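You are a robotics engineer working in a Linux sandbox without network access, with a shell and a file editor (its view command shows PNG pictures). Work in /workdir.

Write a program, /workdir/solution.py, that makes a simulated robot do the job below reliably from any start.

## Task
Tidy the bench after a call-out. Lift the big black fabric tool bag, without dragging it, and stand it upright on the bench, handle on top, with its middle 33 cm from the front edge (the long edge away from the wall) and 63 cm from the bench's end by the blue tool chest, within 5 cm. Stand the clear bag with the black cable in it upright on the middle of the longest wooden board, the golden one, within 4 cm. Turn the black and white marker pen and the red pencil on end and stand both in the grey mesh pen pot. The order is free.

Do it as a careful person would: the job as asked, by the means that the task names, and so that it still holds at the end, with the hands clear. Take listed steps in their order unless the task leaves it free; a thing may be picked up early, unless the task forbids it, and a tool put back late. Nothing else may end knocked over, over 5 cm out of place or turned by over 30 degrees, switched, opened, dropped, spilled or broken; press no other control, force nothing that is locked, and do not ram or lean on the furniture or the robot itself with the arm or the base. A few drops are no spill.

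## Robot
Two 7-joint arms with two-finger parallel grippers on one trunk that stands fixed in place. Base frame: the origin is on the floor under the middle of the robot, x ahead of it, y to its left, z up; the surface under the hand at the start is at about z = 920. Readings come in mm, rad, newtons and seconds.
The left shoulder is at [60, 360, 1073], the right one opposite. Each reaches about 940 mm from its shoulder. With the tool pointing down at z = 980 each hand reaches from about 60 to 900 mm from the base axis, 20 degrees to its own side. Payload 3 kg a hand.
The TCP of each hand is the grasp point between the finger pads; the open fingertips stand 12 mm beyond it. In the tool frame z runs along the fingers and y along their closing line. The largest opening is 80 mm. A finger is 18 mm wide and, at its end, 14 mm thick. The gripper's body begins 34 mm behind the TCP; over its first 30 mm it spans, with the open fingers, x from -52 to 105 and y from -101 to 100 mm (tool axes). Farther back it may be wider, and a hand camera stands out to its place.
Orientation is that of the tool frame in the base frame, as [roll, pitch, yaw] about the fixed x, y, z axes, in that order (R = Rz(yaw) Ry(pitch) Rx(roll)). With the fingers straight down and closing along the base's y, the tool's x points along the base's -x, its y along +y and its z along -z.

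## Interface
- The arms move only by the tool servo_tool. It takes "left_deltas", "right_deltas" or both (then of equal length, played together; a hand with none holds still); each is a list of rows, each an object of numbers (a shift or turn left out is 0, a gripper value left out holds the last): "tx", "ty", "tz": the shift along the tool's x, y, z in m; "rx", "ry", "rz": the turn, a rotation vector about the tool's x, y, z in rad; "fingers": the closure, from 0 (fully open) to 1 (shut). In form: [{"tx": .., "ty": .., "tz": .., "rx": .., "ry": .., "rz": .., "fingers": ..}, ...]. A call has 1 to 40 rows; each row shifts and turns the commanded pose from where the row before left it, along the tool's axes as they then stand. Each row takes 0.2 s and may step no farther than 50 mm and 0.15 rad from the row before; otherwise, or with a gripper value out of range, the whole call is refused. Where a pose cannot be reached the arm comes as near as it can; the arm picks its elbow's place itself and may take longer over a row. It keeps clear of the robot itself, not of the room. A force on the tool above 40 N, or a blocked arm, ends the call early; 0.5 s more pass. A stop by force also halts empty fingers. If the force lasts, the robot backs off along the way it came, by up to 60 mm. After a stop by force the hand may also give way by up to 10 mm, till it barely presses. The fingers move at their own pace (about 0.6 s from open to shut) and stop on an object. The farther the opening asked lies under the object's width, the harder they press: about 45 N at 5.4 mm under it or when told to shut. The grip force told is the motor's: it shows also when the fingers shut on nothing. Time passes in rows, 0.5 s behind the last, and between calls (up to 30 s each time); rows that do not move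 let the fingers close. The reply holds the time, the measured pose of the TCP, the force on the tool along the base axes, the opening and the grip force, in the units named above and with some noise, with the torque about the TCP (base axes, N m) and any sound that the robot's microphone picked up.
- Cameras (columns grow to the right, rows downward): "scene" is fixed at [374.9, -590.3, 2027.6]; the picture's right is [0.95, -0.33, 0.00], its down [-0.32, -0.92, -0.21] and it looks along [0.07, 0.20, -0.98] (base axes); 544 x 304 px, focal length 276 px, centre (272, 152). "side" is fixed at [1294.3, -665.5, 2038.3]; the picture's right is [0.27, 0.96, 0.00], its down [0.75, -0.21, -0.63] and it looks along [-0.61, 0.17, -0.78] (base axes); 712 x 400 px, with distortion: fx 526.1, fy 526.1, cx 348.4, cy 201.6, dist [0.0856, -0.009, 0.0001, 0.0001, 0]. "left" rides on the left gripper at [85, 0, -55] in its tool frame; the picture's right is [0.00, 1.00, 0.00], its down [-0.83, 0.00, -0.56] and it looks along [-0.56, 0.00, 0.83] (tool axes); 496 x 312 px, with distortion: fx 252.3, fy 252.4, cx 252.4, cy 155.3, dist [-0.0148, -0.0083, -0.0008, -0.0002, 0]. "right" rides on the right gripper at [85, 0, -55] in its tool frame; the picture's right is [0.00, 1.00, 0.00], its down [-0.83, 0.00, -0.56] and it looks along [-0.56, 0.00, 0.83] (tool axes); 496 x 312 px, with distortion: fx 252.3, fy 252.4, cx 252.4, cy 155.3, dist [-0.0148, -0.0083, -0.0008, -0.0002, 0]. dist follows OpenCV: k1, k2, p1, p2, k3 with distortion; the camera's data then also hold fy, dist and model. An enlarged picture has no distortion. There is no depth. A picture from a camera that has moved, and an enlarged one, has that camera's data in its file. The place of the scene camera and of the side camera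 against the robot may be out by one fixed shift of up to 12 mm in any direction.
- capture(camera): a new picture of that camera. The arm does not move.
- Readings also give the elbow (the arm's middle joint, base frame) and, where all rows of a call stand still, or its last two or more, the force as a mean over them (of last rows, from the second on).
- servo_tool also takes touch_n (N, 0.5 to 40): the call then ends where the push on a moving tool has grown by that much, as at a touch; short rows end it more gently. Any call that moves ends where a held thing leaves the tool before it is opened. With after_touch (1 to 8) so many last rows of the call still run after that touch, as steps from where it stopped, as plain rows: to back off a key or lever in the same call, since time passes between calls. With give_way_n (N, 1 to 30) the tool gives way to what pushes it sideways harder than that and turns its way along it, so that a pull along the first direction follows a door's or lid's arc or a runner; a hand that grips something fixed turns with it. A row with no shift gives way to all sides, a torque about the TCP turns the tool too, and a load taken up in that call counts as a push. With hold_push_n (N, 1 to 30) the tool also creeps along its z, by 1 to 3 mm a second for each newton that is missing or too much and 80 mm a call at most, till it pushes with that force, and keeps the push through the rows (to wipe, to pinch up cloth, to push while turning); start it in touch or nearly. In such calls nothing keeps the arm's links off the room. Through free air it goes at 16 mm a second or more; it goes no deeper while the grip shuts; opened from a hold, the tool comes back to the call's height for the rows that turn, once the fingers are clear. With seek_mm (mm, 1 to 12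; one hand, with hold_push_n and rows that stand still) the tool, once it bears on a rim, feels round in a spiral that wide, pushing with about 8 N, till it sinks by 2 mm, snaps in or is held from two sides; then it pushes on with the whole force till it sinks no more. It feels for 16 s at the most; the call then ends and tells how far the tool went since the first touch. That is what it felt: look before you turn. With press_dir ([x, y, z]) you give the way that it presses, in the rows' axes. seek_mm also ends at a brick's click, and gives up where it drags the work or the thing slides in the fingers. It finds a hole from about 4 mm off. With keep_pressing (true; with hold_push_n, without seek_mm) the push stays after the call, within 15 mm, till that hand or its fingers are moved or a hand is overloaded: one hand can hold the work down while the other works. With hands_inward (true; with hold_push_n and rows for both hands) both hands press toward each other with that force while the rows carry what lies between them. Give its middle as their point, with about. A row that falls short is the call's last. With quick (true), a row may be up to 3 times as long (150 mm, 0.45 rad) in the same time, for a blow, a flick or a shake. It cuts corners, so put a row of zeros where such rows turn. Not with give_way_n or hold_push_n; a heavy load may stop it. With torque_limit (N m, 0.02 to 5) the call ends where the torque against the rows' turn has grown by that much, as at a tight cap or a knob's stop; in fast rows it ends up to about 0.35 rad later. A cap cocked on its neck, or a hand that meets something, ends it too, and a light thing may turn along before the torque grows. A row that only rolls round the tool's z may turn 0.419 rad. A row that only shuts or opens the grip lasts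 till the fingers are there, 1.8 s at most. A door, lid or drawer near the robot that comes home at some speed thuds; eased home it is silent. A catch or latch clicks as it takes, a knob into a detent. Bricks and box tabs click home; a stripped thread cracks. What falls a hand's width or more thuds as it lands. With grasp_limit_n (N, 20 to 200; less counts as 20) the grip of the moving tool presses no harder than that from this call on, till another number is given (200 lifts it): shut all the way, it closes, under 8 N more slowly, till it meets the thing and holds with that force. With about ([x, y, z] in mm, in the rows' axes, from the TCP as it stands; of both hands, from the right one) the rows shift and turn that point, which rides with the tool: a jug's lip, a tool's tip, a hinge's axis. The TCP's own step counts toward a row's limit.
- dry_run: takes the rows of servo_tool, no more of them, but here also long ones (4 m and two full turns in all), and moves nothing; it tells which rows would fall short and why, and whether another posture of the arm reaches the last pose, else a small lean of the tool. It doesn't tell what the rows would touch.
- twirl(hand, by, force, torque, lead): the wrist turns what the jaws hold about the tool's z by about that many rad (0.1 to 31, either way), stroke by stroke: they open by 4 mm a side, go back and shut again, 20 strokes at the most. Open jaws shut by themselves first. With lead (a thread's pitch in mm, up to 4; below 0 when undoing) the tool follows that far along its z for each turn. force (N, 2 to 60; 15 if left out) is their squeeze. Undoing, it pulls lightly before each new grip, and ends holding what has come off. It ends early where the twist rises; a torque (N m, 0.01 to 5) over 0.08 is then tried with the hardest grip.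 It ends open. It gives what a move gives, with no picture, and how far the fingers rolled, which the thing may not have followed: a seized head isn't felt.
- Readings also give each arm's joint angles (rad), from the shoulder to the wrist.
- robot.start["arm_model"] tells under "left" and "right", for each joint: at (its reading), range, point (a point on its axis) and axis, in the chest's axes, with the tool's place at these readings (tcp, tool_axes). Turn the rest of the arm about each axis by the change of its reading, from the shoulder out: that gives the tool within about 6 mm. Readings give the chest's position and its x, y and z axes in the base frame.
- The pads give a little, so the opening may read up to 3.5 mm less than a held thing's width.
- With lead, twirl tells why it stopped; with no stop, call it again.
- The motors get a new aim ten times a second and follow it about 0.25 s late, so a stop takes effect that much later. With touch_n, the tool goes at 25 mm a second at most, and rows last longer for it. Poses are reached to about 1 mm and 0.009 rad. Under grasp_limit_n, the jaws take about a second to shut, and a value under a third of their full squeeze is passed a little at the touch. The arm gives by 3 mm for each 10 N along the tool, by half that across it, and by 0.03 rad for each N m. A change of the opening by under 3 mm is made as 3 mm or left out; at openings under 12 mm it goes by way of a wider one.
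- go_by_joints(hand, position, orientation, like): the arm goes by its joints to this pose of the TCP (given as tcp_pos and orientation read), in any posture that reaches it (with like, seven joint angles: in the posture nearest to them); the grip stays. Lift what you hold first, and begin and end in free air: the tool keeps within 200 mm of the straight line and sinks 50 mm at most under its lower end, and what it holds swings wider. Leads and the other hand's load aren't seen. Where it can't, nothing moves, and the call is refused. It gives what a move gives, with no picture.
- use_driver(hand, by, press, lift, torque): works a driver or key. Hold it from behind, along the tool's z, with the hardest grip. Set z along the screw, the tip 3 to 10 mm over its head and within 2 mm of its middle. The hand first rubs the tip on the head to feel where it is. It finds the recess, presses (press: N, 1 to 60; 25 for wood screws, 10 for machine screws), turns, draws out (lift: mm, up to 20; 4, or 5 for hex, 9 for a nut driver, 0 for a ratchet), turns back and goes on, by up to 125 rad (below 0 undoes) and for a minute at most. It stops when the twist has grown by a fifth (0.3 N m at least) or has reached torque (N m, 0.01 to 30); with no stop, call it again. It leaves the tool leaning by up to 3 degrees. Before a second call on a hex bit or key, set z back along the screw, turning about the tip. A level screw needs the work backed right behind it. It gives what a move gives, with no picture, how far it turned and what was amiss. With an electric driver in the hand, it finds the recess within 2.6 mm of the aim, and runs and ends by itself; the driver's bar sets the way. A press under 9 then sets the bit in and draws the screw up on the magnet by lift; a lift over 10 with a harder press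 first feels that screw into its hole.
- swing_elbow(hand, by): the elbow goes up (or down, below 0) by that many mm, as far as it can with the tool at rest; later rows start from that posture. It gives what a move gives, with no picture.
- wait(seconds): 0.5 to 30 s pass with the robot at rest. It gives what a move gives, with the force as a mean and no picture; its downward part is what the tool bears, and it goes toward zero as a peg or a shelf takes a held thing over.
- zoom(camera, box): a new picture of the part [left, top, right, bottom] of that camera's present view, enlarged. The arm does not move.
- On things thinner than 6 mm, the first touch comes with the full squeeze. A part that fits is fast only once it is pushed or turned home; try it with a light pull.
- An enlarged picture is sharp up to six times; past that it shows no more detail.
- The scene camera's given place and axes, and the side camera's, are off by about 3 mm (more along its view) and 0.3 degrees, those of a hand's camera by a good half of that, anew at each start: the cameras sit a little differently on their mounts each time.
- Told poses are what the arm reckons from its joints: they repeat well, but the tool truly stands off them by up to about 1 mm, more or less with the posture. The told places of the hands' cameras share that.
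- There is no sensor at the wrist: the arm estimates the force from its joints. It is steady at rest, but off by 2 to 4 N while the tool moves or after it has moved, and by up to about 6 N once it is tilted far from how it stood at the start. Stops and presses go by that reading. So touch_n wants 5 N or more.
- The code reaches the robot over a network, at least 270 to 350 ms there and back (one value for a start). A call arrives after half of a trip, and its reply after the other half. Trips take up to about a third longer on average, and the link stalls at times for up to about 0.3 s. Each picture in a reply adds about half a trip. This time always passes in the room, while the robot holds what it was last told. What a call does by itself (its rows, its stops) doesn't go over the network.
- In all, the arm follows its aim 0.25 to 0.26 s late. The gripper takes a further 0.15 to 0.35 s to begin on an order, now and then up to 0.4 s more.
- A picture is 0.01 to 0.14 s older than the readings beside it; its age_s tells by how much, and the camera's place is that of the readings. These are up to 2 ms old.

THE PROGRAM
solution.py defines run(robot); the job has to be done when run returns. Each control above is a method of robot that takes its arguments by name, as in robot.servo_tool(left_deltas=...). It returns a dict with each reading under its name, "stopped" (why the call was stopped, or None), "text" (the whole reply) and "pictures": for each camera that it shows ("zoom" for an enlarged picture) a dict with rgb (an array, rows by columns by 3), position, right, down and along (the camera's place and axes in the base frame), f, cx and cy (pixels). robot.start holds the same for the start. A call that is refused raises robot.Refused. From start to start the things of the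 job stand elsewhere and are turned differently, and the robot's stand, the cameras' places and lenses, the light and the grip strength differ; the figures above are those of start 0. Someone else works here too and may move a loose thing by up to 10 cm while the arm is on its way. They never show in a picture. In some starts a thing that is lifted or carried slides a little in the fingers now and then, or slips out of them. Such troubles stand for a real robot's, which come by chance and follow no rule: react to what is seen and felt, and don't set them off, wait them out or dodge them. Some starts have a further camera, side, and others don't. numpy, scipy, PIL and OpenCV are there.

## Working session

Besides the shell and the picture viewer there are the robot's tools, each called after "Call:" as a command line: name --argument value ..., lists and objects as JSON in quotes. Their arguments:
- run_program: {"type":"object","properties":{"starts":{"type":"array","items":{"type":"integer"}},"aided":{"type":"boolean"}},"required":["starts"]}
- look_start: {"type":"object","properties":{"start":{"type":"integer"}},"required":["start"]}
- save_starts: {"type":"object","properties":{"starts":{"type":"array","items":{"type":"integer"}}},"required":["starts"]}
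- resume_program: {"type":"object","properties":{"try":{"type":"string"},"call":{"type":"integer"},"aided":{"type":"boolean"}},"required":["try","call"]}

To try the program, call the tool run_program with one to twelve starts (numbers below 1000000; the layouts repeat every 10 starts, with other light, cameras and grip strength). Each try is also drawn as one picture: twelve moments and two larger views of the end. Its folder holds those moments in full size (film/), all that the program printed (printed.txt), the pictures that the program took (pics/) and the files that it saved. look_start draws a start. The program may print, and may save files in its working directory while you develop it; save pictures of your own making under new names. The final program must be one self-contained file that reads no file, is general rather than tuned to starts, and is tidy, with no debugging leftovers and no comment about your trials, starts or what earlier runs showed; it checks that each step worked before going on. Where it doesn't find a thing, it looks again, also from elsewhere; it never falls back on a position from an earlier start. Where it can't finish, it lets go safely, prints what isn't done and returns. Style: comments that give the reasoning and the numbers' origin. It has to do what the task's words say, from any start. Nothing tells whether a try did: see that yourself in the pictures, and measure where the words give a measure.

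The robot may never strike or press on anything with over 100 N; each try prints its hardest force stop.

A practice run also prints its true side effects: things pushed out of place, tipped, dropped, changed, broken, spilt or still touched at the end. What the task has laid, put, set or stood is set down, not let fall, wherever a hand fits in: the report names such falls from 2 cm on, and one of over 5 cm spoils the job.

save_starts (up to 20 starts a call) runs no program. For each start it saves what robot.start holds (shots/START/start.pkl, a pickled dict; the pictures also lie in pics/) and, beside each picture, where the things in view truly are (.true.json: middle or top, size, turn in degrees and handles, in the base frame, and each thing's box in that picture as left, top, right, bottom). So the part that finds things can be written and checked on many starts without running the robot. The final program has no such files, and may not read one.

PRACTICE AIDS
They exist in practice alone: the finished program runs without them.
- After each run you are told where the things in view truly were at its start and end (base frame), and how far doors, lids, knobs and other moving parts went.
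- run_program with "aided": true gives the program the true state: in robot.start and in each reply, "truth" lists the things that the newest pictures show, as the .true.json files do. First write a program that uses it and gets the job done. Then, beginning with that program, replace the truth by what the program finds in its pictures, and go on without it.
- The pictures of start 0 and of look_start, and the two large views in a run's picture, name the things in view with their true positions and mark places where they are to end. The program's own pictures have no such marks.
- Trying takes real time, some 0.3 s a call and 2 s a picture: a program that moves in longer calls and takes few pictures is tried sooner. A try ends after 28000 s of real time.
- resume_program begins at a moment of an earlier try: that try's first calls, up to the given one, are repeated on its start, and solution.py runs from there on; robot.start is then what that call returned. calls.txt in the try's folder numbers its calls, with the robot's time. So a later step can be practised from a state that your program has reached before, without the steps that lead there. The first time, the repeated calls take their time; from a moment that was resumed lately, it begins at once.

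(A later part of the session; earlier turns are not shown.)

```bash
cd /workdir && cat src/68_eyes.py build.py ed.py exp.py dev/x7.py dev/wrap.py; cat dev/hooks.py
```

```text
class Eyes:
    """Finds the bench and the things on it, and keeps the layout up to date."""

    def __init__(self, body, layout):
        self.body, self.layout = body, layout
        self.cameras = list(body.robot.start["pictures"])
        self.overview = []      # views of all the bench; they are dropped when something has moved

    def picture(self, camera):
        picture = self.body.robot.capture(camera=camera)["pictures"][camera]
        return View(picture, self.body.opening(camera) if camera in HANDS else None)

    def unhidden(self, name, views):
        """The views without what the other tall things take up in them."""
        hulls = []
        for other, place in self.layout.places.items():
            if other != name and other in ("bag", "pouch", "pot"):
                corners = LOOKS[other].corners
                hulls.append(carried(place.frame, corners + 0.15 * (corners - corners.mean(0))))
        return [view.without(hulls) for view in views]

    def look_at(self, name, target, count, tilt, distance, sides=np.radians(np.arange(0, 360, 30))):
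        """Up to count views of the target, from sides that lie well apart."""
        views = []
        while len(views) < count:
            plan = self.body.begin(lambda: view_plans(self.body, self.layout, name, target, sides, np.radians(tilt), distance))
            if plan is None:
                break
            views.append(self.picture(plan.hand))
            sides = [side for side in sides if abs(wrap(side - plan.detail)) > 1.0]
        return views

    def survey(self):
        """Takes a new overview: by all cameras while the arms are parked, and then a fan of views by each hand."""
        for hand in sorted(HANDS, key=lambda hand: -abs(self.body.frame(hand)[1, 3])):
            self.body.parking[hand] = fan_plans(self.body, hand, np.radians(75))[0].first
            self.body.park(hand)
        self.overview = [self.picture(camera) for camera in self.cameras]
        for hand, outward in product(HANDS, np.radians([25, -25])):
            if self.body.begin(lambda: fan_plans(self.body, hand, outward)):
                self.overview.append(self.picture(hand))

    def sweep(self):
        """Adds views from right above the work area to the overview, for what hides behind the bag."""
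        for from_end, from_front in product((450, 750, 1050, 1350), (150, 500)):
            self.overview += self.look_at(None, self.layout.bench.point(from_front, from_end), 1, 15, 480)

    def find_bench(self):
        """Measures the front edge and the end. The bag is the thing to start from: big, and black on the wood."""
        self.survey()
        in_reach = Block(np.array([620.0, 0.0, BENCH_Z]), 0.0, (500, 1100), BENCH_Z + BAG_HEIGHT)
        for bag in search(LOOKS["bag"], self.overview, in_reach):
            self.layout.places["bag"] = bag
            bench, agreed = front_edge(self.unhidden(None, self.overview), bag.foot)
            if agreed > 0.2:
                break
        else:
            raise Trouble("the bench's front edge is not to be seen")
        for looks in range(4):
            bench, agreed = bench_end([view for view in self.unhidden(None, self.overview) if view.on_hand], bench)
            if agreed > 0.4 and looks:
                self.layout.bench = bench
                return
            # A close look at the corner; where none was seen, farther and farther to the left.
            from_end = 60 if agreed > 0.4 else -bench.corner @ bench.along - 500 - 300 * looks
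            self.overview += self.look_at(None, bench.point(150, from_end), 1, 25, 520, [bearing(bench.along)])
        raise Trouble("the bench's end is not to be seen")

    def examine(self, name, guess, extra=0):
        """Looks closely at the guess; if the thing is there, it goes into the layout, and the views are returned."""
        look = LOOKS[name]
        count, tilt, distance = look.close
        middle = guess.foot + look.corners[:, 2].max() / 2 * UP
        views = self.look_at(name, middle, count + extra, tilt, distance)
        if self.overview:
            self.overview += views
        views = self.unhidden(name, views)
        for fit in search(look, views, guess.surroundings)[:1] if views else []:
            ground = self.layout.ground(name, fit.foot)
            if ground[2] != fit.foot[2]:
                fit = best_turn(look, Place(ground, fit.yaw), views)
            if fit.score >= look.enough:
                self.layout.put(name, fit)
                return views
        return None

    def find(self, name):
        """Places a thing by close looks: where it was last, or else at the likeliest places in ever more views."""
        if name in self.layout.places:
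            # It may have been moved between two of the views, so a second set is taken.
            for extra in (0, 1):
                views = self.examine(name, self.layout.places[name], extra)
                if views:
                    return views
            del self.layout.places[name]
            self.overview = []
        for more_views in (None if self.overview else self.survey, self.sweep):
            if more_views:
                more_views()
            for guess in search(LOOKS[name], self.unhidden(name, self.overview), self.layout.bench.work_area):
                views = self.examine(name, guess)
                if views:
                    return views
        self.overview = []
        raise NoWay(f"the {name} is not to be seen")

    def find_in_pot(self, name):
        """Returns whether this pen stands in the pot, and if so, notes how."""
        views = self.find("pot")
        pot, enough = self.layout.places["pot"], 0.6 * LOOKS[name].enough
        ends, agreed = pen_in_pot(name, pot, views)
        if agreed < enough:
            # It may point right at the camera, so it is looked for from lower down, too.
            views = self.look_at("pot", pot.foot + POT_HEIGHT * UP, 3, 45, 350)
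            ends, agreed = pen_in_pot(name, pot, self.unhidden("pot", views))
        self.layout.potted.pop(name, None)
        if agreed >= enough:
            self.layout.potted[name] = ends
        return agreed >= enough

    def locate(self, name):
        """Brings a thing's entry in the layout up to date. A pen may lie on the bench or stand in the pot."""
        if name in self.layout.potted and self.find_in_pot(name):
            return
        try:
            self.find(name)
        except NoWay:
            if name not in PENS or not self.find_in_pot(name):
                raise

    def glance(self, hand, name):
        """Where one picture shows a thing, at or near its known place; None if it does not show it."""
        look, last = LOOKS[name], self.layout.places[name]
        held = [centre + side * radius * way for *centre, radius in self.body.load[hand]
                for side, way in product((1, -1), np.eye(3))]
        views = self.unhidden(name, [self.picture(hand).without([carried(self.body.frame(hand), held)] if held else [])])
        seen = refined(look, last, views, 4)
        for other in search(look, views, last.surroundings):
            if 12 < gap(other.foot, last.foot) < 125 and other.score > max(seen.score + 0.04, look.enough):
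                seen = other
        # The hand hides a part of it, so less is asked of a thing that is where it was.
        return seen if seen.score >= 0.7 * look.enough else None
"""build.py final | spy | truth"""
import sys,glob
mode=sys.argv[1]; parts=[]
for f in sorted(glob.glob('/workdir/src/*.py')):
    if mode=='truth' and f.split('/')[-1][0] in '45': continue
    if mode=='truth' and '70_job' in f: parts.append(open('/workdir/dev/eyes_truth.py').read())
    if mode=='truth' and '68_' in f: continue
    parts.append(open(f).read())
if mode=='spy': parts.append(open('/workdir/dev/hooks.py').read())
if mode!='final': parts.append(open('/workdir/dev/wrap.py').read())
text='\n\n\n'.join(p.strip('\n') for p in parts)+'\n'
text=text.replace('Rotation\n\n\nHANDS','Rotation\n\nHANDS')
open('/workdir/solution.py','w').write(text); compile(text,'solution.py','exec'); print(len(text.split('\n')),'lines')
def sub(p,pairs):
    s=open(p).read()
    for a,b in pairs:
        assert s.count(a)==1,(p,a,s.count(a))
        s=s.replace(a,b)
    open(p,'w').write(s)
def cut(p,a,b,new):
    s=open(p).read(); i=s.index(a); j=s.index(b,i) if b else len(s); open(p,'w').write(s[:i]+new+s[j:])
"""exp.py file : builds solution.py from the truth build with Job.run replaced by the experiment in file"""
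import sys,subprocess
subprocess.run(['python','build.py',sys.argv[2] if len(sys.argv)>2 else 'truth'])
s=open('solution.py').read()
s=s.replace("_run=run\n",open(sys.argv[1]).read()+"\n_run=experiment\n"); open('solution.py','w').write(s); compile(s,'s','exec')
def experiment(robot):
    L=Layout(); body=Body(robot,L); h='right'; rng=np.random.default_rng(SEED); robot.capture(camera=h)
    home=np.array(robot.T['pouch']['centre'],float)
    for height,speed in TRIALS:
        t=robot.T['pouch']; place=Place(level(t['centre'])+BENCH_Z*UP,np.radians(t['yaw']))
        side=1 if heading(place.yaw)@body.frame(h)[:3,0]>0 else -1
        hold=place.frame@pouch_grasp(np.radians(25),side); hold=shifted(hold,rng.normal(0,2,3)*[1,1,0.3])
        body.feel(h,[shifted(hold,-45*hold[:3,2])]); body.feel(h,[hold],step=5); w=body.grip(h,0,grasp_limit_n=20)
        body.feel(h,[shifted(hold,height*UP)],step=5)
        d=heading(bearing(home-place.foot+1e-3)+rng.normal(0,0.9))
        rows=body.rows(h,[shifted(body.frame(h),speed*d)],speed/5+.01,1)
        k=rng.integers(0,4); rows[k]['fingers']=1-(w+5)/80
        for j in range(k+1,5): rows[j]['fingers']=1-(w+5-3.5*(j-k-1))/80
        body.call('servo_tool',right_deltas=rows); t1=robot.T['pouch']['tilt']
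        w2=body.grip(h,0,grasp_limit_n=20); t2=robot.T['pouch']['tilt']
        body.grip(h,80); body.feel(h,[shifted(body.frame(h),-45*body.frame(h)[:3,2])]); t3=robot.T['pouch']['tilt']
        builtins.print(f"h{height} v{speed} dir{np.degrees(wrap(bearing(d)-place.yaw)):.0f} w{w:.0f}>{w2:.0f} tilt {t1},{t2},{t3}",end='; ')
        if t3>5: break
import pickle, time, traceback, builtins
_LOG=[]
def print(*a,**k):
    line=' '.join(map(str,a)); _LOG.append(line)
    if not line.startswith('  '): builtins.print(line[:300] if 'Traceback' not in line else line[-400:])
_NAMES={'packed tool bag':'bag','bagged cable':'pouch','oak sign board':'board','pen pot':'pot','marker pen':'marker','pencil':'pencil'}
class Spy:
    """Dev only: logs truth changes and picture metadata."""
    def __init__(s, robot):
        s.r=robot; s.start=robot.start; s.Refused=robot.Refused; s.T={}; s.n=0; s.tag='start'; s.pics=[]; s.rd=robot.start; s.calls=[]; s.last={}; s.touch=False; s.rel={}
        s.note(robot.start,'start')
    def note(s, rep, what):
        t=rep.get('truth') or []; t=t['things'] if isinstance(t,dict) else t
        for k in t: s.T[_NAMES.get(k['name'],k['name'])]=k
        if 'left_tcp_pos' in rep: s.rd=rep
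        for n,k in s.T.items():
            if 'centre' not in k or n=='pine offcut': continue
            v=np.array(k['centre']); o=s.last.get(n)
            if o is not None and (np.linalg.norm(v-o[0])>4 or abs(k.get('tilt',0)-o[2])>4):
                d=min(np.linalg.norm(np.array(s.rd[h+'_tcp_pos'])-v) for h in HANDS)
                held=any(s.rd[h+'_gripper_force']>5 and s.rd[h+'_width']>2 and np.linalg.norm(np.array(s.rd[h+'_tcp_pos'])-v)<160 for h in HANDS)
                if not held and not (n=='bag' and d<140): print(f"  ~ call {s.n} {what}: {n} moved {np.round(v-o[0])} to {k['centre']} yaw {o[1]}->{k.get('yaw')} tilt {k.get('tilt')} hand dist {d:.0f} t={s.rd['t']}")
            for h in HANDS:
                tcp=np.array(s.rd[h+'_tcp_pos'])
                if 'left_tcp_pos' in rep and n in ('pouch','marker','pencil'):
                    if s.rd[h+'_gripper_force']>5 and s.rd[h+'_width']>2 and np.linalg.norm(tcp-v)<130 and n==('pouch' if s.rd[h+'_width']>40 else 'marker' if s.rd[h+'_width']>12 else 'pencil'):
                        rel=Rotation.from_euler('xyz',s.rd[h+'_orientation']).inv().apply(v-tcp); o2=s.rel.get((h,n))
                        if o2 is not None and np.linalg.norm(rel-o2)>3.5: print(f"  ~ call {s.n} {n} in hand {o2.round()} -> {rel.round()} w {s.rd[h+'_width']}")
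                        if o2 is None or np.linalg.norm(rel-o2)>3.5: s.rel[h,n]=rel
                    else: s.rel.pop((h,n),None)
            s.last[n]=(v,k.get('yaw'),k.get('tilt',0))
        rd={k:v for k,v in s.rd.items() if k not in('pictures','truth','text','arm_model')}
        s.calls.append((s.n,what,rep.get('stopped'),rd,dict(s.T)))
        for c,p in (rep.get('pictures') or {}).items():
            s.pics.append(dict(call=s.n,camera=c,tag=s.tag,meta={k:v for k,v in p.items() if k!='rgb'},png=cv2.imencode('.png',p['rgb'])[1],truth=dict(s.T),readings=rd))
        if rep.get('stopped') and not s.touch: print(f"  ! call {s.n} {what} stopped: {rep['stopped'][:110]}")
        elif rep.get('stopped') and 'held' in rep['stopped']: print(f"  ! call {s.n} {what} stopped: {rep['stopped'][:110]}")
        txt=s.text=rep.get('text','')
        for w in ('thud','sound','click','heard'):
            if w in txt.lower() and what!='start': print(f"  ! call {s.n} text:",[l for l in txt.split('\n') if w in l.lower()]); break
    def __getattr__(s, name):
        f=getattr(s.r,name)
        def g(**kw):
            s.touch='touch_n' in kw
            try: rep=f(**kw)
            except s.Refused as e: print('  ! refused',name,e,kw if name=='go_by_joints' else ''); raise
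            if name=='go_by_joints' and np.abs(np.array(rep[kw['hand']+'_joint angles'])-kw['like']).max()>0.45: print('  ! posture differs',np.round(kw['like'],2),rep[kw['hand']+'_joint angles'])
            s.n+=1; s.note(rep,name+(' '+kw['camera'] if 'camera' in kw else '')); return rep
        return g
_SPY=[]
_run=run
def run(robot):
    spy=Spy(robot); _SPY.append(spy); t0=time.time()
    try: _run(spy)
    except Exception: print(traceback.format_exc())
    finally:
        pickle.dump(dict(pics=spy.pics,calls=spy.calls,start={k:v for k,v in robot.start.items() if k not in('pictures',)}),open('log.pkl','wb'))
        T=spy.T; open('full.txt','w').write('\n'.join(_LOG)+'\n')
        if 'bench wing top' in T:
            b=T['bench wing top']; ex=heading(np.radians(b['yaw']+90)); g=np.array(b['top'])-155*ex
            print('END bag off',round(gap(T['bag']['centre'],g)),'tilt',T['bag']['tilt'],'| pouch off',round(gap(T['pouch']['centre'],T['board']['centre'])),'tilt',T['pouch']['tilt'],T['pouch']['foot_top_z'],
                  *[f"| {n} off {gap(T[n]['centre'],T['pot']['centre']):.0f} tilt {T[n]['tilt']} z {T[n]['foot_top_z']}" for n in PENS],'| calls',spy.n,'pics',len(spy.pics),'t',spy.rd['t'],'real',round(time.time()-t0))
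def _err(job_robot,name,place):
    t=job_robot.T.get(name)
    if t is None or place is None: return 'none'
    look=LOOKS[name]; e=np.linalg.inv(upright(np.array(t['centre'][:2]+[920.]),np.radians(t['yaw'])))@np.append(place.foot,1)
    return f"{e[0]:.0f},{e[1]:.0f},{np.degrees(wrap(place.yaw-np.radians(t['yaw']),look.period)) if look.period else 0:.0f}° s{place.score:.2f}"
def _hook(cls,meth,after=None,tag=None):
    old=getattr(cls,meth)
    def new(self,*a,**k):
        spy=self.body.robot
        if tag: spy.tag=tag(*a)
        r=old(self,*a,**k)
        if after: after(self,spy,r,*a)
        return r
    setattr(cls,meth,new)
_last={}
_search=search
def search(look,views,area):
    r=_search(look,views,area); _last['r']=r; return r
def _ex(self,spy,r,name,guess,*a):
    f=self.layout.places[name] if r else (_last['r'] or [None])[0]
    print(f"  c{spy.n} examine {name} guess[{_err(spy,name,guess)}] -> {'ok' if r else 'NO'} [{_err(spy,name,f)}] n={len(r or [])}")
_hook(Eyes,'examine',_ex,lambda n,*a:'examine '+n)
_hook(Eyes,'glance',lambda s,spy,r,h,n:print(f"  c{spy.n} glance {n} [{_err(spy,n,r)}]"),lambda h,n:'glance '+n)
_hook(Eyes,'survey',lambda s,spy,r:print(f"  c{spy.n} survey"),lambda:'survey')
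_hook(Eyes,'sweep',lambda s,spy,r:print(f"  c{spy.n} sweep"),lambda:'sweep')
def _fb(self,spy,r):
    b=spy.T.get('bench wing top')
    if b: 
        g=np.array(b['top'])-155*heading(np.radians(b['yaw']+90)); print(f"  c{spy.n} bench goal error {gap(self.layout.bench.point(330,630),g):.0f}")
_hook(Eyes,'find_bench',_fb)
_pip=pen_in_pot
def pen_in_pot(name,pot,views):
    r=_pip(name,pot,views); t=_SPY[0].T.get(name)
    print(f"  pen_in_pot {name} s{r[1]:.2f}", t and f"err {np.round((r[0][0]+r[0][1])/2-t['centre'])} true off {gap(t['centre'],pot.foot):.0f}"); return r
_hook(Job,'take',lambda s,spy,r,h,n,*a:print(f"  c{spy.n} take {n} {h} w={r} F={s.body.readings[h+'_gripper_force']}"))
_begin=Job.begin
def _b(self,name,planner):
    p=_begin(self,name,planner); print(f"  c{self.body.robot.n} begin {name} {p.hand} {np.round(np.degrees(np.arcsin(p.detail[1][0,2])))*np.sign(p.detail[1][0,0]) if name in PENS and p.detail else ''} merit {p.merit:.2f} t={self.body.readings['t']:.0f}"); return p
Job.begin=_b
_reaches=Body.reaches
def _r(self,hand,frames):
    r=_reaches(self,hand,frames)
    if not r: print(f"  c{self.robot.n} dry run: NO", self.robot.text[:200])
    return r
Body.reaches=_r
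```

```bash
cd /workdir && ls runs | tr '\n' ' ' | cut -c1-3000; echo; grep -h "glance pouch\|take pouch\|examine pouch" runs/019_*/full.txt runs/021_*/full.txt | cut -c1-110 | head -150
```

```text
002_start0 003_start0 004_start0 005_start0 006_start0 006_start1 007_start0 007_start11 007_start2 007_start3 007_start4 007_start5 008_start0 009_start0 010_start11 011_start11 012_start10 012_start12 012_start13 012_start14 012_start15 012_start16 012_start17 012_start18 012_start19 012_start6 012_start7 012_start8 013_start1 013_start4 014_start0 014_start11 014_start14 014_start2 014_start3 014_start5 014_start6 014_start7 014_start8 014_start9 015_start6 016_start6 017_start14 017_start21 017_start22 017_start25 017_start28 017_start3 017_start30 017_start33 017_start4 017_start6 017_start7 017_start9 018_start9 019_start0 019_start14 019_start2 019_start21 019_start33 019_start5 019_start6 019_start7 019_start8 019_start9 020_start1 020_start4 020_start7 020_start9 021_start14 021_start27 021_start33 021_start40 021_start41 021_start42 021_start46 021_start49 021_start5 021_start8 

  c35 examine pouch guess[1,2,1° s0.48] -> ok [1,1,1° s0.52] n=3
  c96 glance pouch [2,0,-0° s0.45]
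  c98 glance pouch [1,1,1° s0.43]
  c100 take pouch right w=65.4 F=17.5
  c125 examine pouch guess[1,-1,1° s1.00] -> ok [1,-0,-0° s0.53] n=3
  c209 examine pouch guess[1,-0,-0° s0.53] -> ok [1,-0,-0° s0.53] n=3
  c36 examine pouch guess[-1,5,-2° s0.33] -> ok [2,2,-1° s0.42] n=3
  c92 glance pouch [2,2,-2° s0.36]
  c94 glance pouch [-1,2,-2° s0.33]
  c96 take pouch left w=65.0 F=18.2
  c125 examine pouch guess[3,1,-1° s1.00] -> ok [3,2,-1° s0.46] n=3
  c129 glance pouch [2,2,-2° s0.36]
  c131 glance pouch [4,2,-7° s0.33]
  c133 take pouch left w=64.7 F=17.3
  c164 examine pouch guess[4,3,-1° s1.00] -> ok [2,2,-0° s0.48] n=3
  c318 examine pouch guess[2,2,-0° s0.48] -> ok [2,2,0° s0.48] n=3
  c37 examine pouch guess[1,-2,0° s0.47] -> ok [2,-2,0° s0.44] n=3
  c100 glance pouch [1,0,-0° s0.49]
  c102 glance pouch [1,-1,-5° s0.41]
  c104 take pouch left w=64.7 F=17.8
  c136 examine pouch guess[-1,-1,0° s1.00] -> ok [-1,0,-1° s0.55] n=3
  c228 examine pouch guess[-1,0,-1° s0.55] -> ok [-1,0,0° s0.55] n=3
  c37 examine pouch guess[2,-2,-3° s0.47] -> ok [1,-1,2° s0.47] n=3
  c93 glance pouch [1,-2,-1° s0.49]
  c95 glance pouch [1,-2,2° s0.52]
  c97 take pouch left w=64.0 F=18.2
  c119 examine pouch guess[0,-0,1° s1.00] -> ok [1,-2,2° s0.48] n=3
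  c242 examine pouch guess[1,-2,2° s0.48] -> ok [1,-2,1° s0.48] n=3
  c37 examine pouch guess[-1,-3,1° s0.46] -> ok [-1,-2,-1° s0.52] n=3
  c100 glance pouch [-3,-3,-1° s0.50]
  c102 glance pouch [-4,-3,1° s0.53]
  c104 take pouch left w=65.0 F=17.5
  c131 examine pouch guess[-1,-2,-1° s1.00] -> ok [2,-2,0° s0.54] n=3
  c321 examine pouch guess[2,-2,0° s0.54] -> ok [2,-1,1° s0.54] n=3
  c37 examine pouch guess[2,-1,-0° s0.33] -> ok [0,-1,1° s0.54] n=3
  c100 glance pouch [0,-2,0° s0.51]
  c102 glance pouch [2,-1,0° s0.50]
  c104 take pouch right w=64.5 F=15.9
  c135 examine pouch guess[-1,-2,1° s1.00] -> ok [-1,-2,1° s0.52] n=3
  c240 examine pouch guess[-1,-2,1° s0.52] -> ok [1,-0,0° s0.49] n=3
  c39 examine pouch guess[4,-1,0° s0.41] -> ok [3,0,1° s0.49] n=3
  c101 glance pouch [-1,-1,-3° s0.44]
  c103 glance pouch [1,-0,-2° s0.49]
  c105 take pouch left w=64.4 F=17.2
  c133 examine pouch guess[0,0,1° s1.00] -> ok [2,-2,2° s0.52] n=3
  c230 examine pouch guess[2,-2,2° s0.52] -> ok [2,-2,-0° s0.52] n=3
  c38 examine pouch guess[4,-0,0° s0.41] -> ok [2,-1,-1° s0.45] n=3
  c98 glance pouch [3,-1,-1° s0.53]
  c100 glance pouch [4,-1,1° s0.54]
  c102 take pouch right w=65.6 F=17.9
  c129 examine pouch guess[2,-1,-1° s1.00] -> ok [1,-1,-1° s0.51] n=3
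  c192 examine pouch guess[1,-1,-1° s0.51] -> ok [1,-1,-2° s0.51] n=3
  c253 examine pouch guess[1,-1,-2° s0.51] -> ok [1,-1,-1° s0.50] n=3
  c37 examine pouch guess[1,-4,-0° s0.38] -> ok [-1,-2,-2° s0.43] n=3
  c102 glance pouch [1,-2,-1° s0.49]
  c104 glance pouch [-1,-3,6° s0.49]
  c106 take pouch right w=64.6 F=19.2
  c141 examine pouch guess[-1,-0,-2° s1.00] -> ok [-0,-0,-2° s0.53] n=3
  c256 examine pouch guess[-0,-0,-2° s0.53] -> ok [-0,-1,-2° s0.48] n=3
  c37 examine pouch guess[2,-2,3° s0.37] -> ok [3,-2,0° s0.53] n=3
  c99 glance pouch [-0,-2,-1° s0.36]
  c101 glance pouch [0,-2,4° s0.42]
  c103 take pouch right w=64.4 F=19.2
  c133 examine pouch guess[3,-2,0° s1.00] -> ok [4,-3,0° s0.52] n=3
  c244 examine pouch guess[4,-3,0° s0.52] -> ok [3,-4,-1° s0.51] n=3
  c36 examine pouch guess[-0,4,-3° s0.33] -> ok [2,2,-0° s0.42] n=3
  c146 glance pouch [1,2,-2° s0.36]
  c148 glance pouch [2,2,-3° s0.34]
  c150 take pouch left w=65.0 F=18.0
  c184 examine pouch guess[3,1,-1° s1.00] -> ok [2,1,-1° s0.48] n=3
  c304 examine pouch guess[2,1,-1° s0.48] -> ok [2,1,-1° s0.48] n=3
  c38 examine pouch guess[2,2,-0° s0.45] -> ok [0,2,1° s0.48] n=3
  c106 glance pouch [2,1,-1° s0.51]
  c108 glance pouch [2,1,-1° s0.56]
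  c110 take pouch right w=64.7 F=17.6
  c137 examine pouch guess[-0,1,-0° s1.00] -> ok [1,1,-2° s0.55] n=3
  c276 examine pouch guess[1,1,-2° s0.55] -> ok [1,1,-1° s0.55] n=3
  c37 examine pouch guess[-0,-2,1° s0.46] -> ok [-1,-2,-1° s0.51] n=3
  c107 glance pouch [-2,-3,-0° s0.50]
  c109 glance pouch [-3,-3,2° s0.53]
  c111 take pouch left w=65.4 F=17.2
  c139 examine pouch guess[1,-1,-2° s1.00] -> ok [3,-2,1° s0.54] n=3
  c327 examine pouch guess[3,-2,1° s0.54] -> ok [2,-1,1° s0.53] n=3
  c35 examine pouch guess[-0,3,1° s0.54] -> ok [-1,2,-0° s0.57] n=3
  c106 glance pouch [-2,-0,-1° s0.49]
  c108 glance pouch [-0,-0,0° s0.49]
  c110 take pouch right w=65.5 F=20.0
  c137 examine pouch guess[0,1,0° s1.00] -> ok [-1,1,1° s0.54] n=3
  c276 examine pouch guess[-1,1,1° s0.54] -> ok [-1,2,0° s0.58] n=3
  c38 examine pouch guess[1,-0,-1° s0.43] -> ok [0,-1,0° s0.48] n=3
  c105 glance pouch [1,-2,0° s0.51]
  c107 glance pouch [2,-2,1° s0.53]
  c109 take pouch left w=65.1 F=18.9
  c133 examine pouch guess[1,-0,-0° s1.00] -> ok [-0,-2,-1° s0.54] n=3
  c243 examine pouch guess[-0,-2,-1° s0.54] -> ok [0,-2,1° s0.49] n=3
  c36 examine pouch guess[-0,-1,1° s0.45] -> ok [2,-1,3° s0.42] n=3
  c109 glance pouch [-0,0,-0° s0.48]
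  c111 glance pouch [-2,3,9° s0.37]
  c113 take pouch left w=65.3 F=17.4
  c133 examine pouch guess[-9,1,3° s1.00] -> ok [0,-1,0° s0.46] n=3
  c138 glance pouch [0,-1,0° s0.48]
  c140 glance pouch [-0,-0,-1° s0.45]
  c142 take pouch left w=65.2 F=18.4
  c174 examine pouch guess[-0,-2,0° s1.00] -> ok [0,-0,-0° s0.53] n=3
  c282 examine pouch guess[0,-0,-0° s0.53] -> ok [0,-0,-0° s0.53] n=3
  c39 examine pouch guess[3,-1,8° s0.38] -> ok [3,-1,1° s0.47] n=3
  c113 glance pouch [-3,-1,-1° s0.46]
  c115 glance pouch [-1,-1,-2° s0.51]
  c117 take pouch left w=65.2 F=17.9
  c138 examine pouch guess[-5,-1,2° s1.00] -> ok [1,-2,-2° s0.45] n=3
  c142 glance pouch [-2,-2,-3° s0.45]
  c144 glance pouch [-2,-3,-9° s0.44]
  c146 take pouch left w=64.6 F=17.2
  c165 examine pouch guess[-7,12,1° s1.00] -> ok [1,-3,1° s0.49] n=3
  c171 glance pouch [-3,-1,0° s0.45]
  c173 glance pouch [-2,-3,-5° s0.45]
  c175 take pouch left w=64.4 F=17.8
  c193 examine pouch guess[-13,-109,-4° s1.00] -> NO [-2,-56,-161° s0.17] n=0
  c205 examine pouch guess[-13,-109,-4° s1.00] -> NO [-5,-52,-155° s0.17] n=0
  c228 examine pouch guess[-87,-607,178° s0.18] -> NO [-193,-592,-12° s0.10] n=0
  c235 examine pouch guess[-226,-570,-23° s0.18] -> NO [-268,-556,161° s0.13] n=0
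  c245 examine pouch guess[5,-37,83° s0.18] -> NO [6,-62,17° s0.18] n=0
  c275 examine pouch guess[-818,28,32° s0.26] -> NO [-861,25,-177° s0.20] n=0
  c284 examine pouch guess[-655,-114,-176° s0.18] -> NO [-569,-157,92° s0.19] n=0
  c295 examine pouch guess[-4,-51,-167° s0.16] -> NO [6,-68,16° s0.20] n=0
  c586 examine pouch guess[-830,22,-95° s0.20] -> NO [-869,13,-17° s0.18] n=0
  c593 examine pouch guess[-214,-569,169° s0.17] -> NO [-146,-601,-2° s0.11] n=0
  c603 examine pouch guess[-19,-57,89° s0.17] -> NO [-1,-63,141° s0.20] n=0
  c635 examine pouch guess[-823,350,179° s0.22] -> NO [-827,309,-130° s0.19] n=0
  c644 examine pouch guess[-830,22,-95° s0.18] -> NO [-867,13,-16° s0.18] n=0
  c656 examine pouch guess[-1,-65,135° s0.16] -> NO [0,-66,-179° s0.16] n=0
  c688 examine pouch guess[-226,-570,-23° s0.18] -> NO [-197,-660,6° s0.12] n=0
  c699 examine pouch guess[6,-37,90° s0.18] -> NO [1,-62,-10° s0.17] n=0
  c706 examine pouch guess[-89,-607,-180° s0.18] -> NO [-186,-572,-16° s0.13] n=0
  c734 examine pouch guess[-781,300,-70° s0.24] -> NO [-821,301,2° s0.24] n=0
  c744 examine pouch guess[-850,9,61° s0.24] -> NO [-887,28,6° s0.19] n=0
  c754 examine pouch guess[-4,-50,-164° s0.16] -> NO [6,-68,15° s0.20] n=0
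  c796 examine pouch guess[-839,-11,-35° s0.19] -> NO [-883,26,-7° s0.23] n=0
  c803 examine pouch guess[-220,-568,166° s0.18] -> NO [-148,-600,-1° s0.11] n=0
  c812 examine pouch guess[5,-36,103° s0.18] -> NO [7,-66,20° s0.21] n=0
  c844 examine pouch guess[-823,350,-176° s0.30] -> NO [-830,313,-154° s0.19] n=0
  c855 examine pouch guess[-883,26,-7° s0.21] -> NO [-826,32,-102° s0.22] n=0
  c864 examine pouch guess[6,-65,21° s0.17] -> NO [1,-67,-178° s0.16] n=0
  c896 examine pouch guess[-87,-607,179° s0.18] -> NO [-179,-570,-7° s0.09] n=0
  c907 examine pouch guess[4,-37,101° s0.18] -> NO [1,-63,-13° s0.18] n=0
  c914 examine pouch guess[-233,-572,177° s0.17] -> NO [-271,-555,-8° s0.13] n=0
  c944 examine pouch guess[-850,8,55° s0.23] -> NO [-886,28,3° s0.19] n=0
  c956 examine pouch guess[-821,8,55° s0.23] -> NO [-878,28,-0° s0.19] n=0
  c966 examine pouch guess[-6,-60,-52° s0.16] -> NO [-2,-52,99° s0.16] n=0
  c1004 examine pouch guess[-230,-566,164° s0.19] -> NO [-201,-657,4° s0.12] n=0
```

```bash
cd /workdir && cat slips.py lg.py; python slips.py '021_*' | cut -c1-200 | head -60
```

```text
"""slips.py glob : takes, slips, slides, mover"""
import glob,sys,re
for r in sorted(glob.glob('runs/'+sys.argv[1]+'/full.txt')):
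    out=[]
    for l in open(r):
        m=re.search(r'take (\w+).*F=([\d.]+)',l)
        if m: out.append(m[1]+('('+m[2][:2]+')' if m[1]=='bag' else '')); continue
        if 'left the tool' in l and '! call' in l: out.append('SLIP'+re.search(r'call (\d+)',l)[1])
        elif 'in hand' in l: out.append('slide')
        elif 'no longer' in l: out.append('MOVED-'+l.split()[2])
        elif 'dry run' in l: out.append('dry')
        elif '~ call' in l and 'pouch moved' in l: out.append('t'+re.search(r'tilt (\d+)',l)[1])
        elif l.startswith('Trouble') and 'slipped' not in l: out.append('['+l[9:40].strip()+']')
    print(r[5:-9],' '.join(out)[:330])
import pickle,sys,numpy as np
L=pickle.load(open(f'runs/{sys.argv[1]}/log.pkl','rb')); a,b=int(sys.argv[2]),int(sys.argv[3]); h=sys.argv[4]; names=sys.argv[5:]
for n,w,st,rd,T in L['calls']:
    if a<=n<=b:
        print(n,w,rd['t'],rd[h+'_tcp_pos'],np.round(np.degrees(rd[h+'_orientation'])),'F',rd[h+'_force'],'T',rd[h+'_wrist_torque'],'w',rd[h+'_width'],rd[h+'_gripper_force'],*[(T[k].get('centre'),T[k].get('yaw'),T[k].get('tilt'),T[k].get('foot_top_z')) for k in names if k in T],'STOP' if st else '')
021_start14 bag(22) SLIP73 bag(23) SLIP94 bag(22) pouch marker pencil
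021_start27 bag(37) pouch marker pencil SLIP197 pencil
021_start33 bag(39) pouch marker pencil slide pencil
021_start40 bag(34) pouch marker MOVED-pencil pencil
021_start41 bag(33) pouch marker pencil
021_start42 bag(26) pouch slide [the pouch is sliding out of the] pouch marker pencil
021_start46 bag(31) pouch t0 SLIP121 pouch t0 SLIP147 pouch t41 SLIP176 t90 [the pouch is not to be seen] marker SLIP324 marker SLIP373 marker SLIP415 marker pencil [the pouch is not to be seen] [the 
021_start49 bag(32) pouch dry dry marker pencil SLIP211 pencil slide slide
021_start5 bag(26) pouch marker pencil
021_start8 bag(39) pouch marker MOVED-pencil pencil
```

```bash
cd /workdir && python lg.py 021_start46 116 124 left pouch | cut -c1-260; echo; python lg.py 021_start46 145 150 left pouch | cut -c1-260; echo; python lg.py 021_start46 174 179 left pouch board| cut -c1-330; grep "left the tool" runs/021_start46/full.txt | head -3; sed -n 118,124p runs/021_start46/calls.txt | cut -c1-400
```

```text
116 servo_tool 273.1 [594.1, -115.5, 1113.5] [-180.   25.   77.] F [1.4, -0.4, 0.9] T [0.09, 0.15, 0.02] w 79.9 0.1 ([597.0, -109.0, 1020.0], -104.0, 0, [920.0, 1120.0]) 
117 servo_tool 274.9 [594.2, -115.4, 1113.7] [-180.   25.   77.] F [1.4, -0.2, 0.9] T [0.04, 0.16, 0.02] w 65.2 17.9 ([596.0, -109.0, 1020.0], -104.0, 0, [920.0, 1120.0]) 
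118 servo_tool 276.6 [599.8, -100.1, 1123.4] [-180.   25.   79.] F [1.5, -1.2, -2.5] T [0.12, 0.17, 0.02] w 65.2 17.9 ([602.0, -94.0, 1030.0], -101.0, 1, [929.0, 1130.0]) 
119 servo_tool 278.0 [607.9, -78.6, 1123.3] [-180.   25.   83.] F [1.8, -0.3, -3.1] T [-0.02, 0.24, 0.0] w 65.2 17.9 ([609.0, -72.0, 1030.0], -97.0, 0, [930.0, 1130.0]) 
120 servo_tool 279.4 [615.5, -58.1, 1123.5] [180.  25.  87.] F [3.4, -1.3, -2.4] T [0.2, 0.38, -0.15] w 65.2 18.0 ([617.0, -52.0, 1030.0], -93.0, 1, [929.0, 1131.0]) 
121 servo_tool 281.0 [622.9, -35.9, 1124.6] [-180.   25.   91.] F [2.8, -1.0, -0.7] T [0.09, 0.35, -0.2] w 60.7 0.1 ([623.0, -38.0, 1020.0], -91.0, 0, [920.0, 1120.0]) STOP
122 servo_tool 282.5 [623.0, -35.9, 1124.6] [-180.   25.   91.] F [2.8, -1.2, -0.8] T [0.11, 0.36, -0.21] w 79.9 0.2 ([623.0, -38.0, 1020.0], -91.0, 0, [920.0, 1120.0]) 
123 servo_tool 285.1 [623.5, -21.5, 1156.1] [-180.   25.   91.] F [2.3, -0.4, -0.7] T [0.05, 0.34, -0.16] w 79.9 0.0 ([623.0, -38.0, 1020.0], -91.0, 0, [920.0, 1120.0]) 
124 servo_tool 286.9 [621.5, 2.9, 1206.5] [-180.   25.   91.] F [2.1, -1.2, -0.8] T [0.05, 0.31, -0.1] w 79.9 0.0 ([623.0, -38.0, 1020.0], -91.0, 0, [920.0, 1120.0]) 

145 servo_tool 329.2 [619.5, -42.7, 1113.9] [180.  25.  87.] F [2.3, -1.4, -0.6] T [0.2, 0.32, 0.03] w 79.9 0.1 ([623.0, -38.0, 1020.0], -91.0, 0, [920.0, 1120.0]) 
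146 servo_tool 331.3 [619.8, -42.6, 1114.3] [180.  25.  87.] F [2.8, -1.5, -0.6] T [0.16, 0.38, 0.0] w 64.6 17.2 ([621.0, -38.0, 1020.0], -91.0, 0, [920.0, 1121.0]) 
147 servo_tool 333.3 [643.6, -29.5, 1141.6] [-180.   25.   91.] F [3.0, -0.1, 0.1] T [0.0, 0.42, -0.09] w 55.4 0.1 ([630.0, -33.0, 1020.0], -91.0, 0, [920.0, 1120.0]) STOP
148 servo_tool 334.6 [643.5, -29.3, 1141.6] [-180.   25.   91.] F [2.8, -0.3, -0.7] T [-0.09, 0.37, -0.1] w 79.9 0.1 ([630.0, -33.0, 1020.0], -91.0, 0, [920.0, 1120.0]) 
149 servo_tool 336.8 [643.5, -14.6, 1173.2] [-180.   25.   91.] F [3.0, -0.2, -1.9] T [0.04, 0.26, -0.21] w 79.9 0.1 ([630.0, -33.0, 1020.0], -91.0, 0, [920.0, 1120.0]) 
150 servo_tool 338.7 [644.1, 8.6, 1223.1] [-180.   25.   91.] F [1.8, 0.1, -0.3] T [0.06, 0.27, -0.11] w 79.9 0.1 ([630.0, -33.0, 1020.0], -91.0, 0, [920.0, 1120.0]) 

174 servo_tool 393.9 [627.4, -35.2, 1115.1] [-180.   35.   90.] F [2.1, -0.6, -1.2] T [0.04, 0.28, -0.03] w 79.9 0.1 ([630.0, -33.0, 1020.0], -91.0, 0, [920.0, 1120.0]) ([834.0, 100.0, 929.0], -85.0, 0, [920.0, 938.0]) 
175 servo_tool 395.7 [627.6, -35.1, 1114.7] [-180.   35.   90.] F [2.5, -0.7, -1.1] T [0.05, 0.24, -0.05] w 64.4 17.8 ([629.0, -33.0, 1020.0], -91.0, 1, [920.0, 1121.0]) ([834.0, 100.0, 929.0], -85.0, 0, [920.0, 938.0]) 
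176 servo_tool 399.3 [714.9, -1.7, 1140.6] [-180.   35.   97.] F [2.3, -0.3, -0.4] T [-0.1, 0.25, -0.09] w 55.3 0.0 ([769.0, 0.0, 1015.0], -85.0, 41, [912.0, 1119.0]) ([834.0, 100.0, 929.0], -85.0, 0, [920.0, 938.0]) STOP
177 servo_tool 400.9 [714.8, -1.8, 1140.7] [-180.   35.   97.] F [2.0, -0.7, -1.2] T [-0.06, 0.22, -0.09] w 79.9 0.1 ([824.0, 7.0, 980.0], -79.0, 90, [938.0, 1022.0]) ([834.0, 100.0, 929.0], -85.0, 0, [920.0, 938.0]) 
178 servo_tool 403.3 [712.9, 18.1, 1169.6] [-180.   35.   97.] F [2.5, -0.8, -0.9] T [0.23, 0.32, -0.23] w 79.9 0.0 ([824.0, 7.0, 980.0], -79.0, 90, [938.0, 1022.0]) ([834.0, 100.0, 929.0], -85.0, 0, [920.0, 938.0]) 
179 servo_tool 405.2 [708.1, 50.2, 1214.0] [-180.   35.   97.] F [1.8, -0.1, -1.2] T [0.13, 0.2, -0.12] w 79.9 0.1 ([824.0, 7.0, 980.0], -79.0, 90, [938.0, 1022.0]) ([834.0, 100.0, 929.0], -85.0, 0, [920.0, 938.0]) 
  ! call 121 servo_tool stopped: stopped in row 3 (left hand): the held thing left the tool; the commanded pose is now the measured one
  ! call 147 servo_tool stopped: stopped in row 6 (left hand): the held thing left the tool; the commanded pose is now the measured one
  ! call 176 servo_tool stopped: stopped in row 14 (left hand): the held thing left the tool; the commanded pose is now the measured one
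118 276.6 s servo_tool
119 278.0 s servo_tool
120 279.4 s servo_tool
121 281.0 s servo_tool
122 282.5 s servo_tool
123 285.1 s servo_tool
124 286.9 s servo_tool
```

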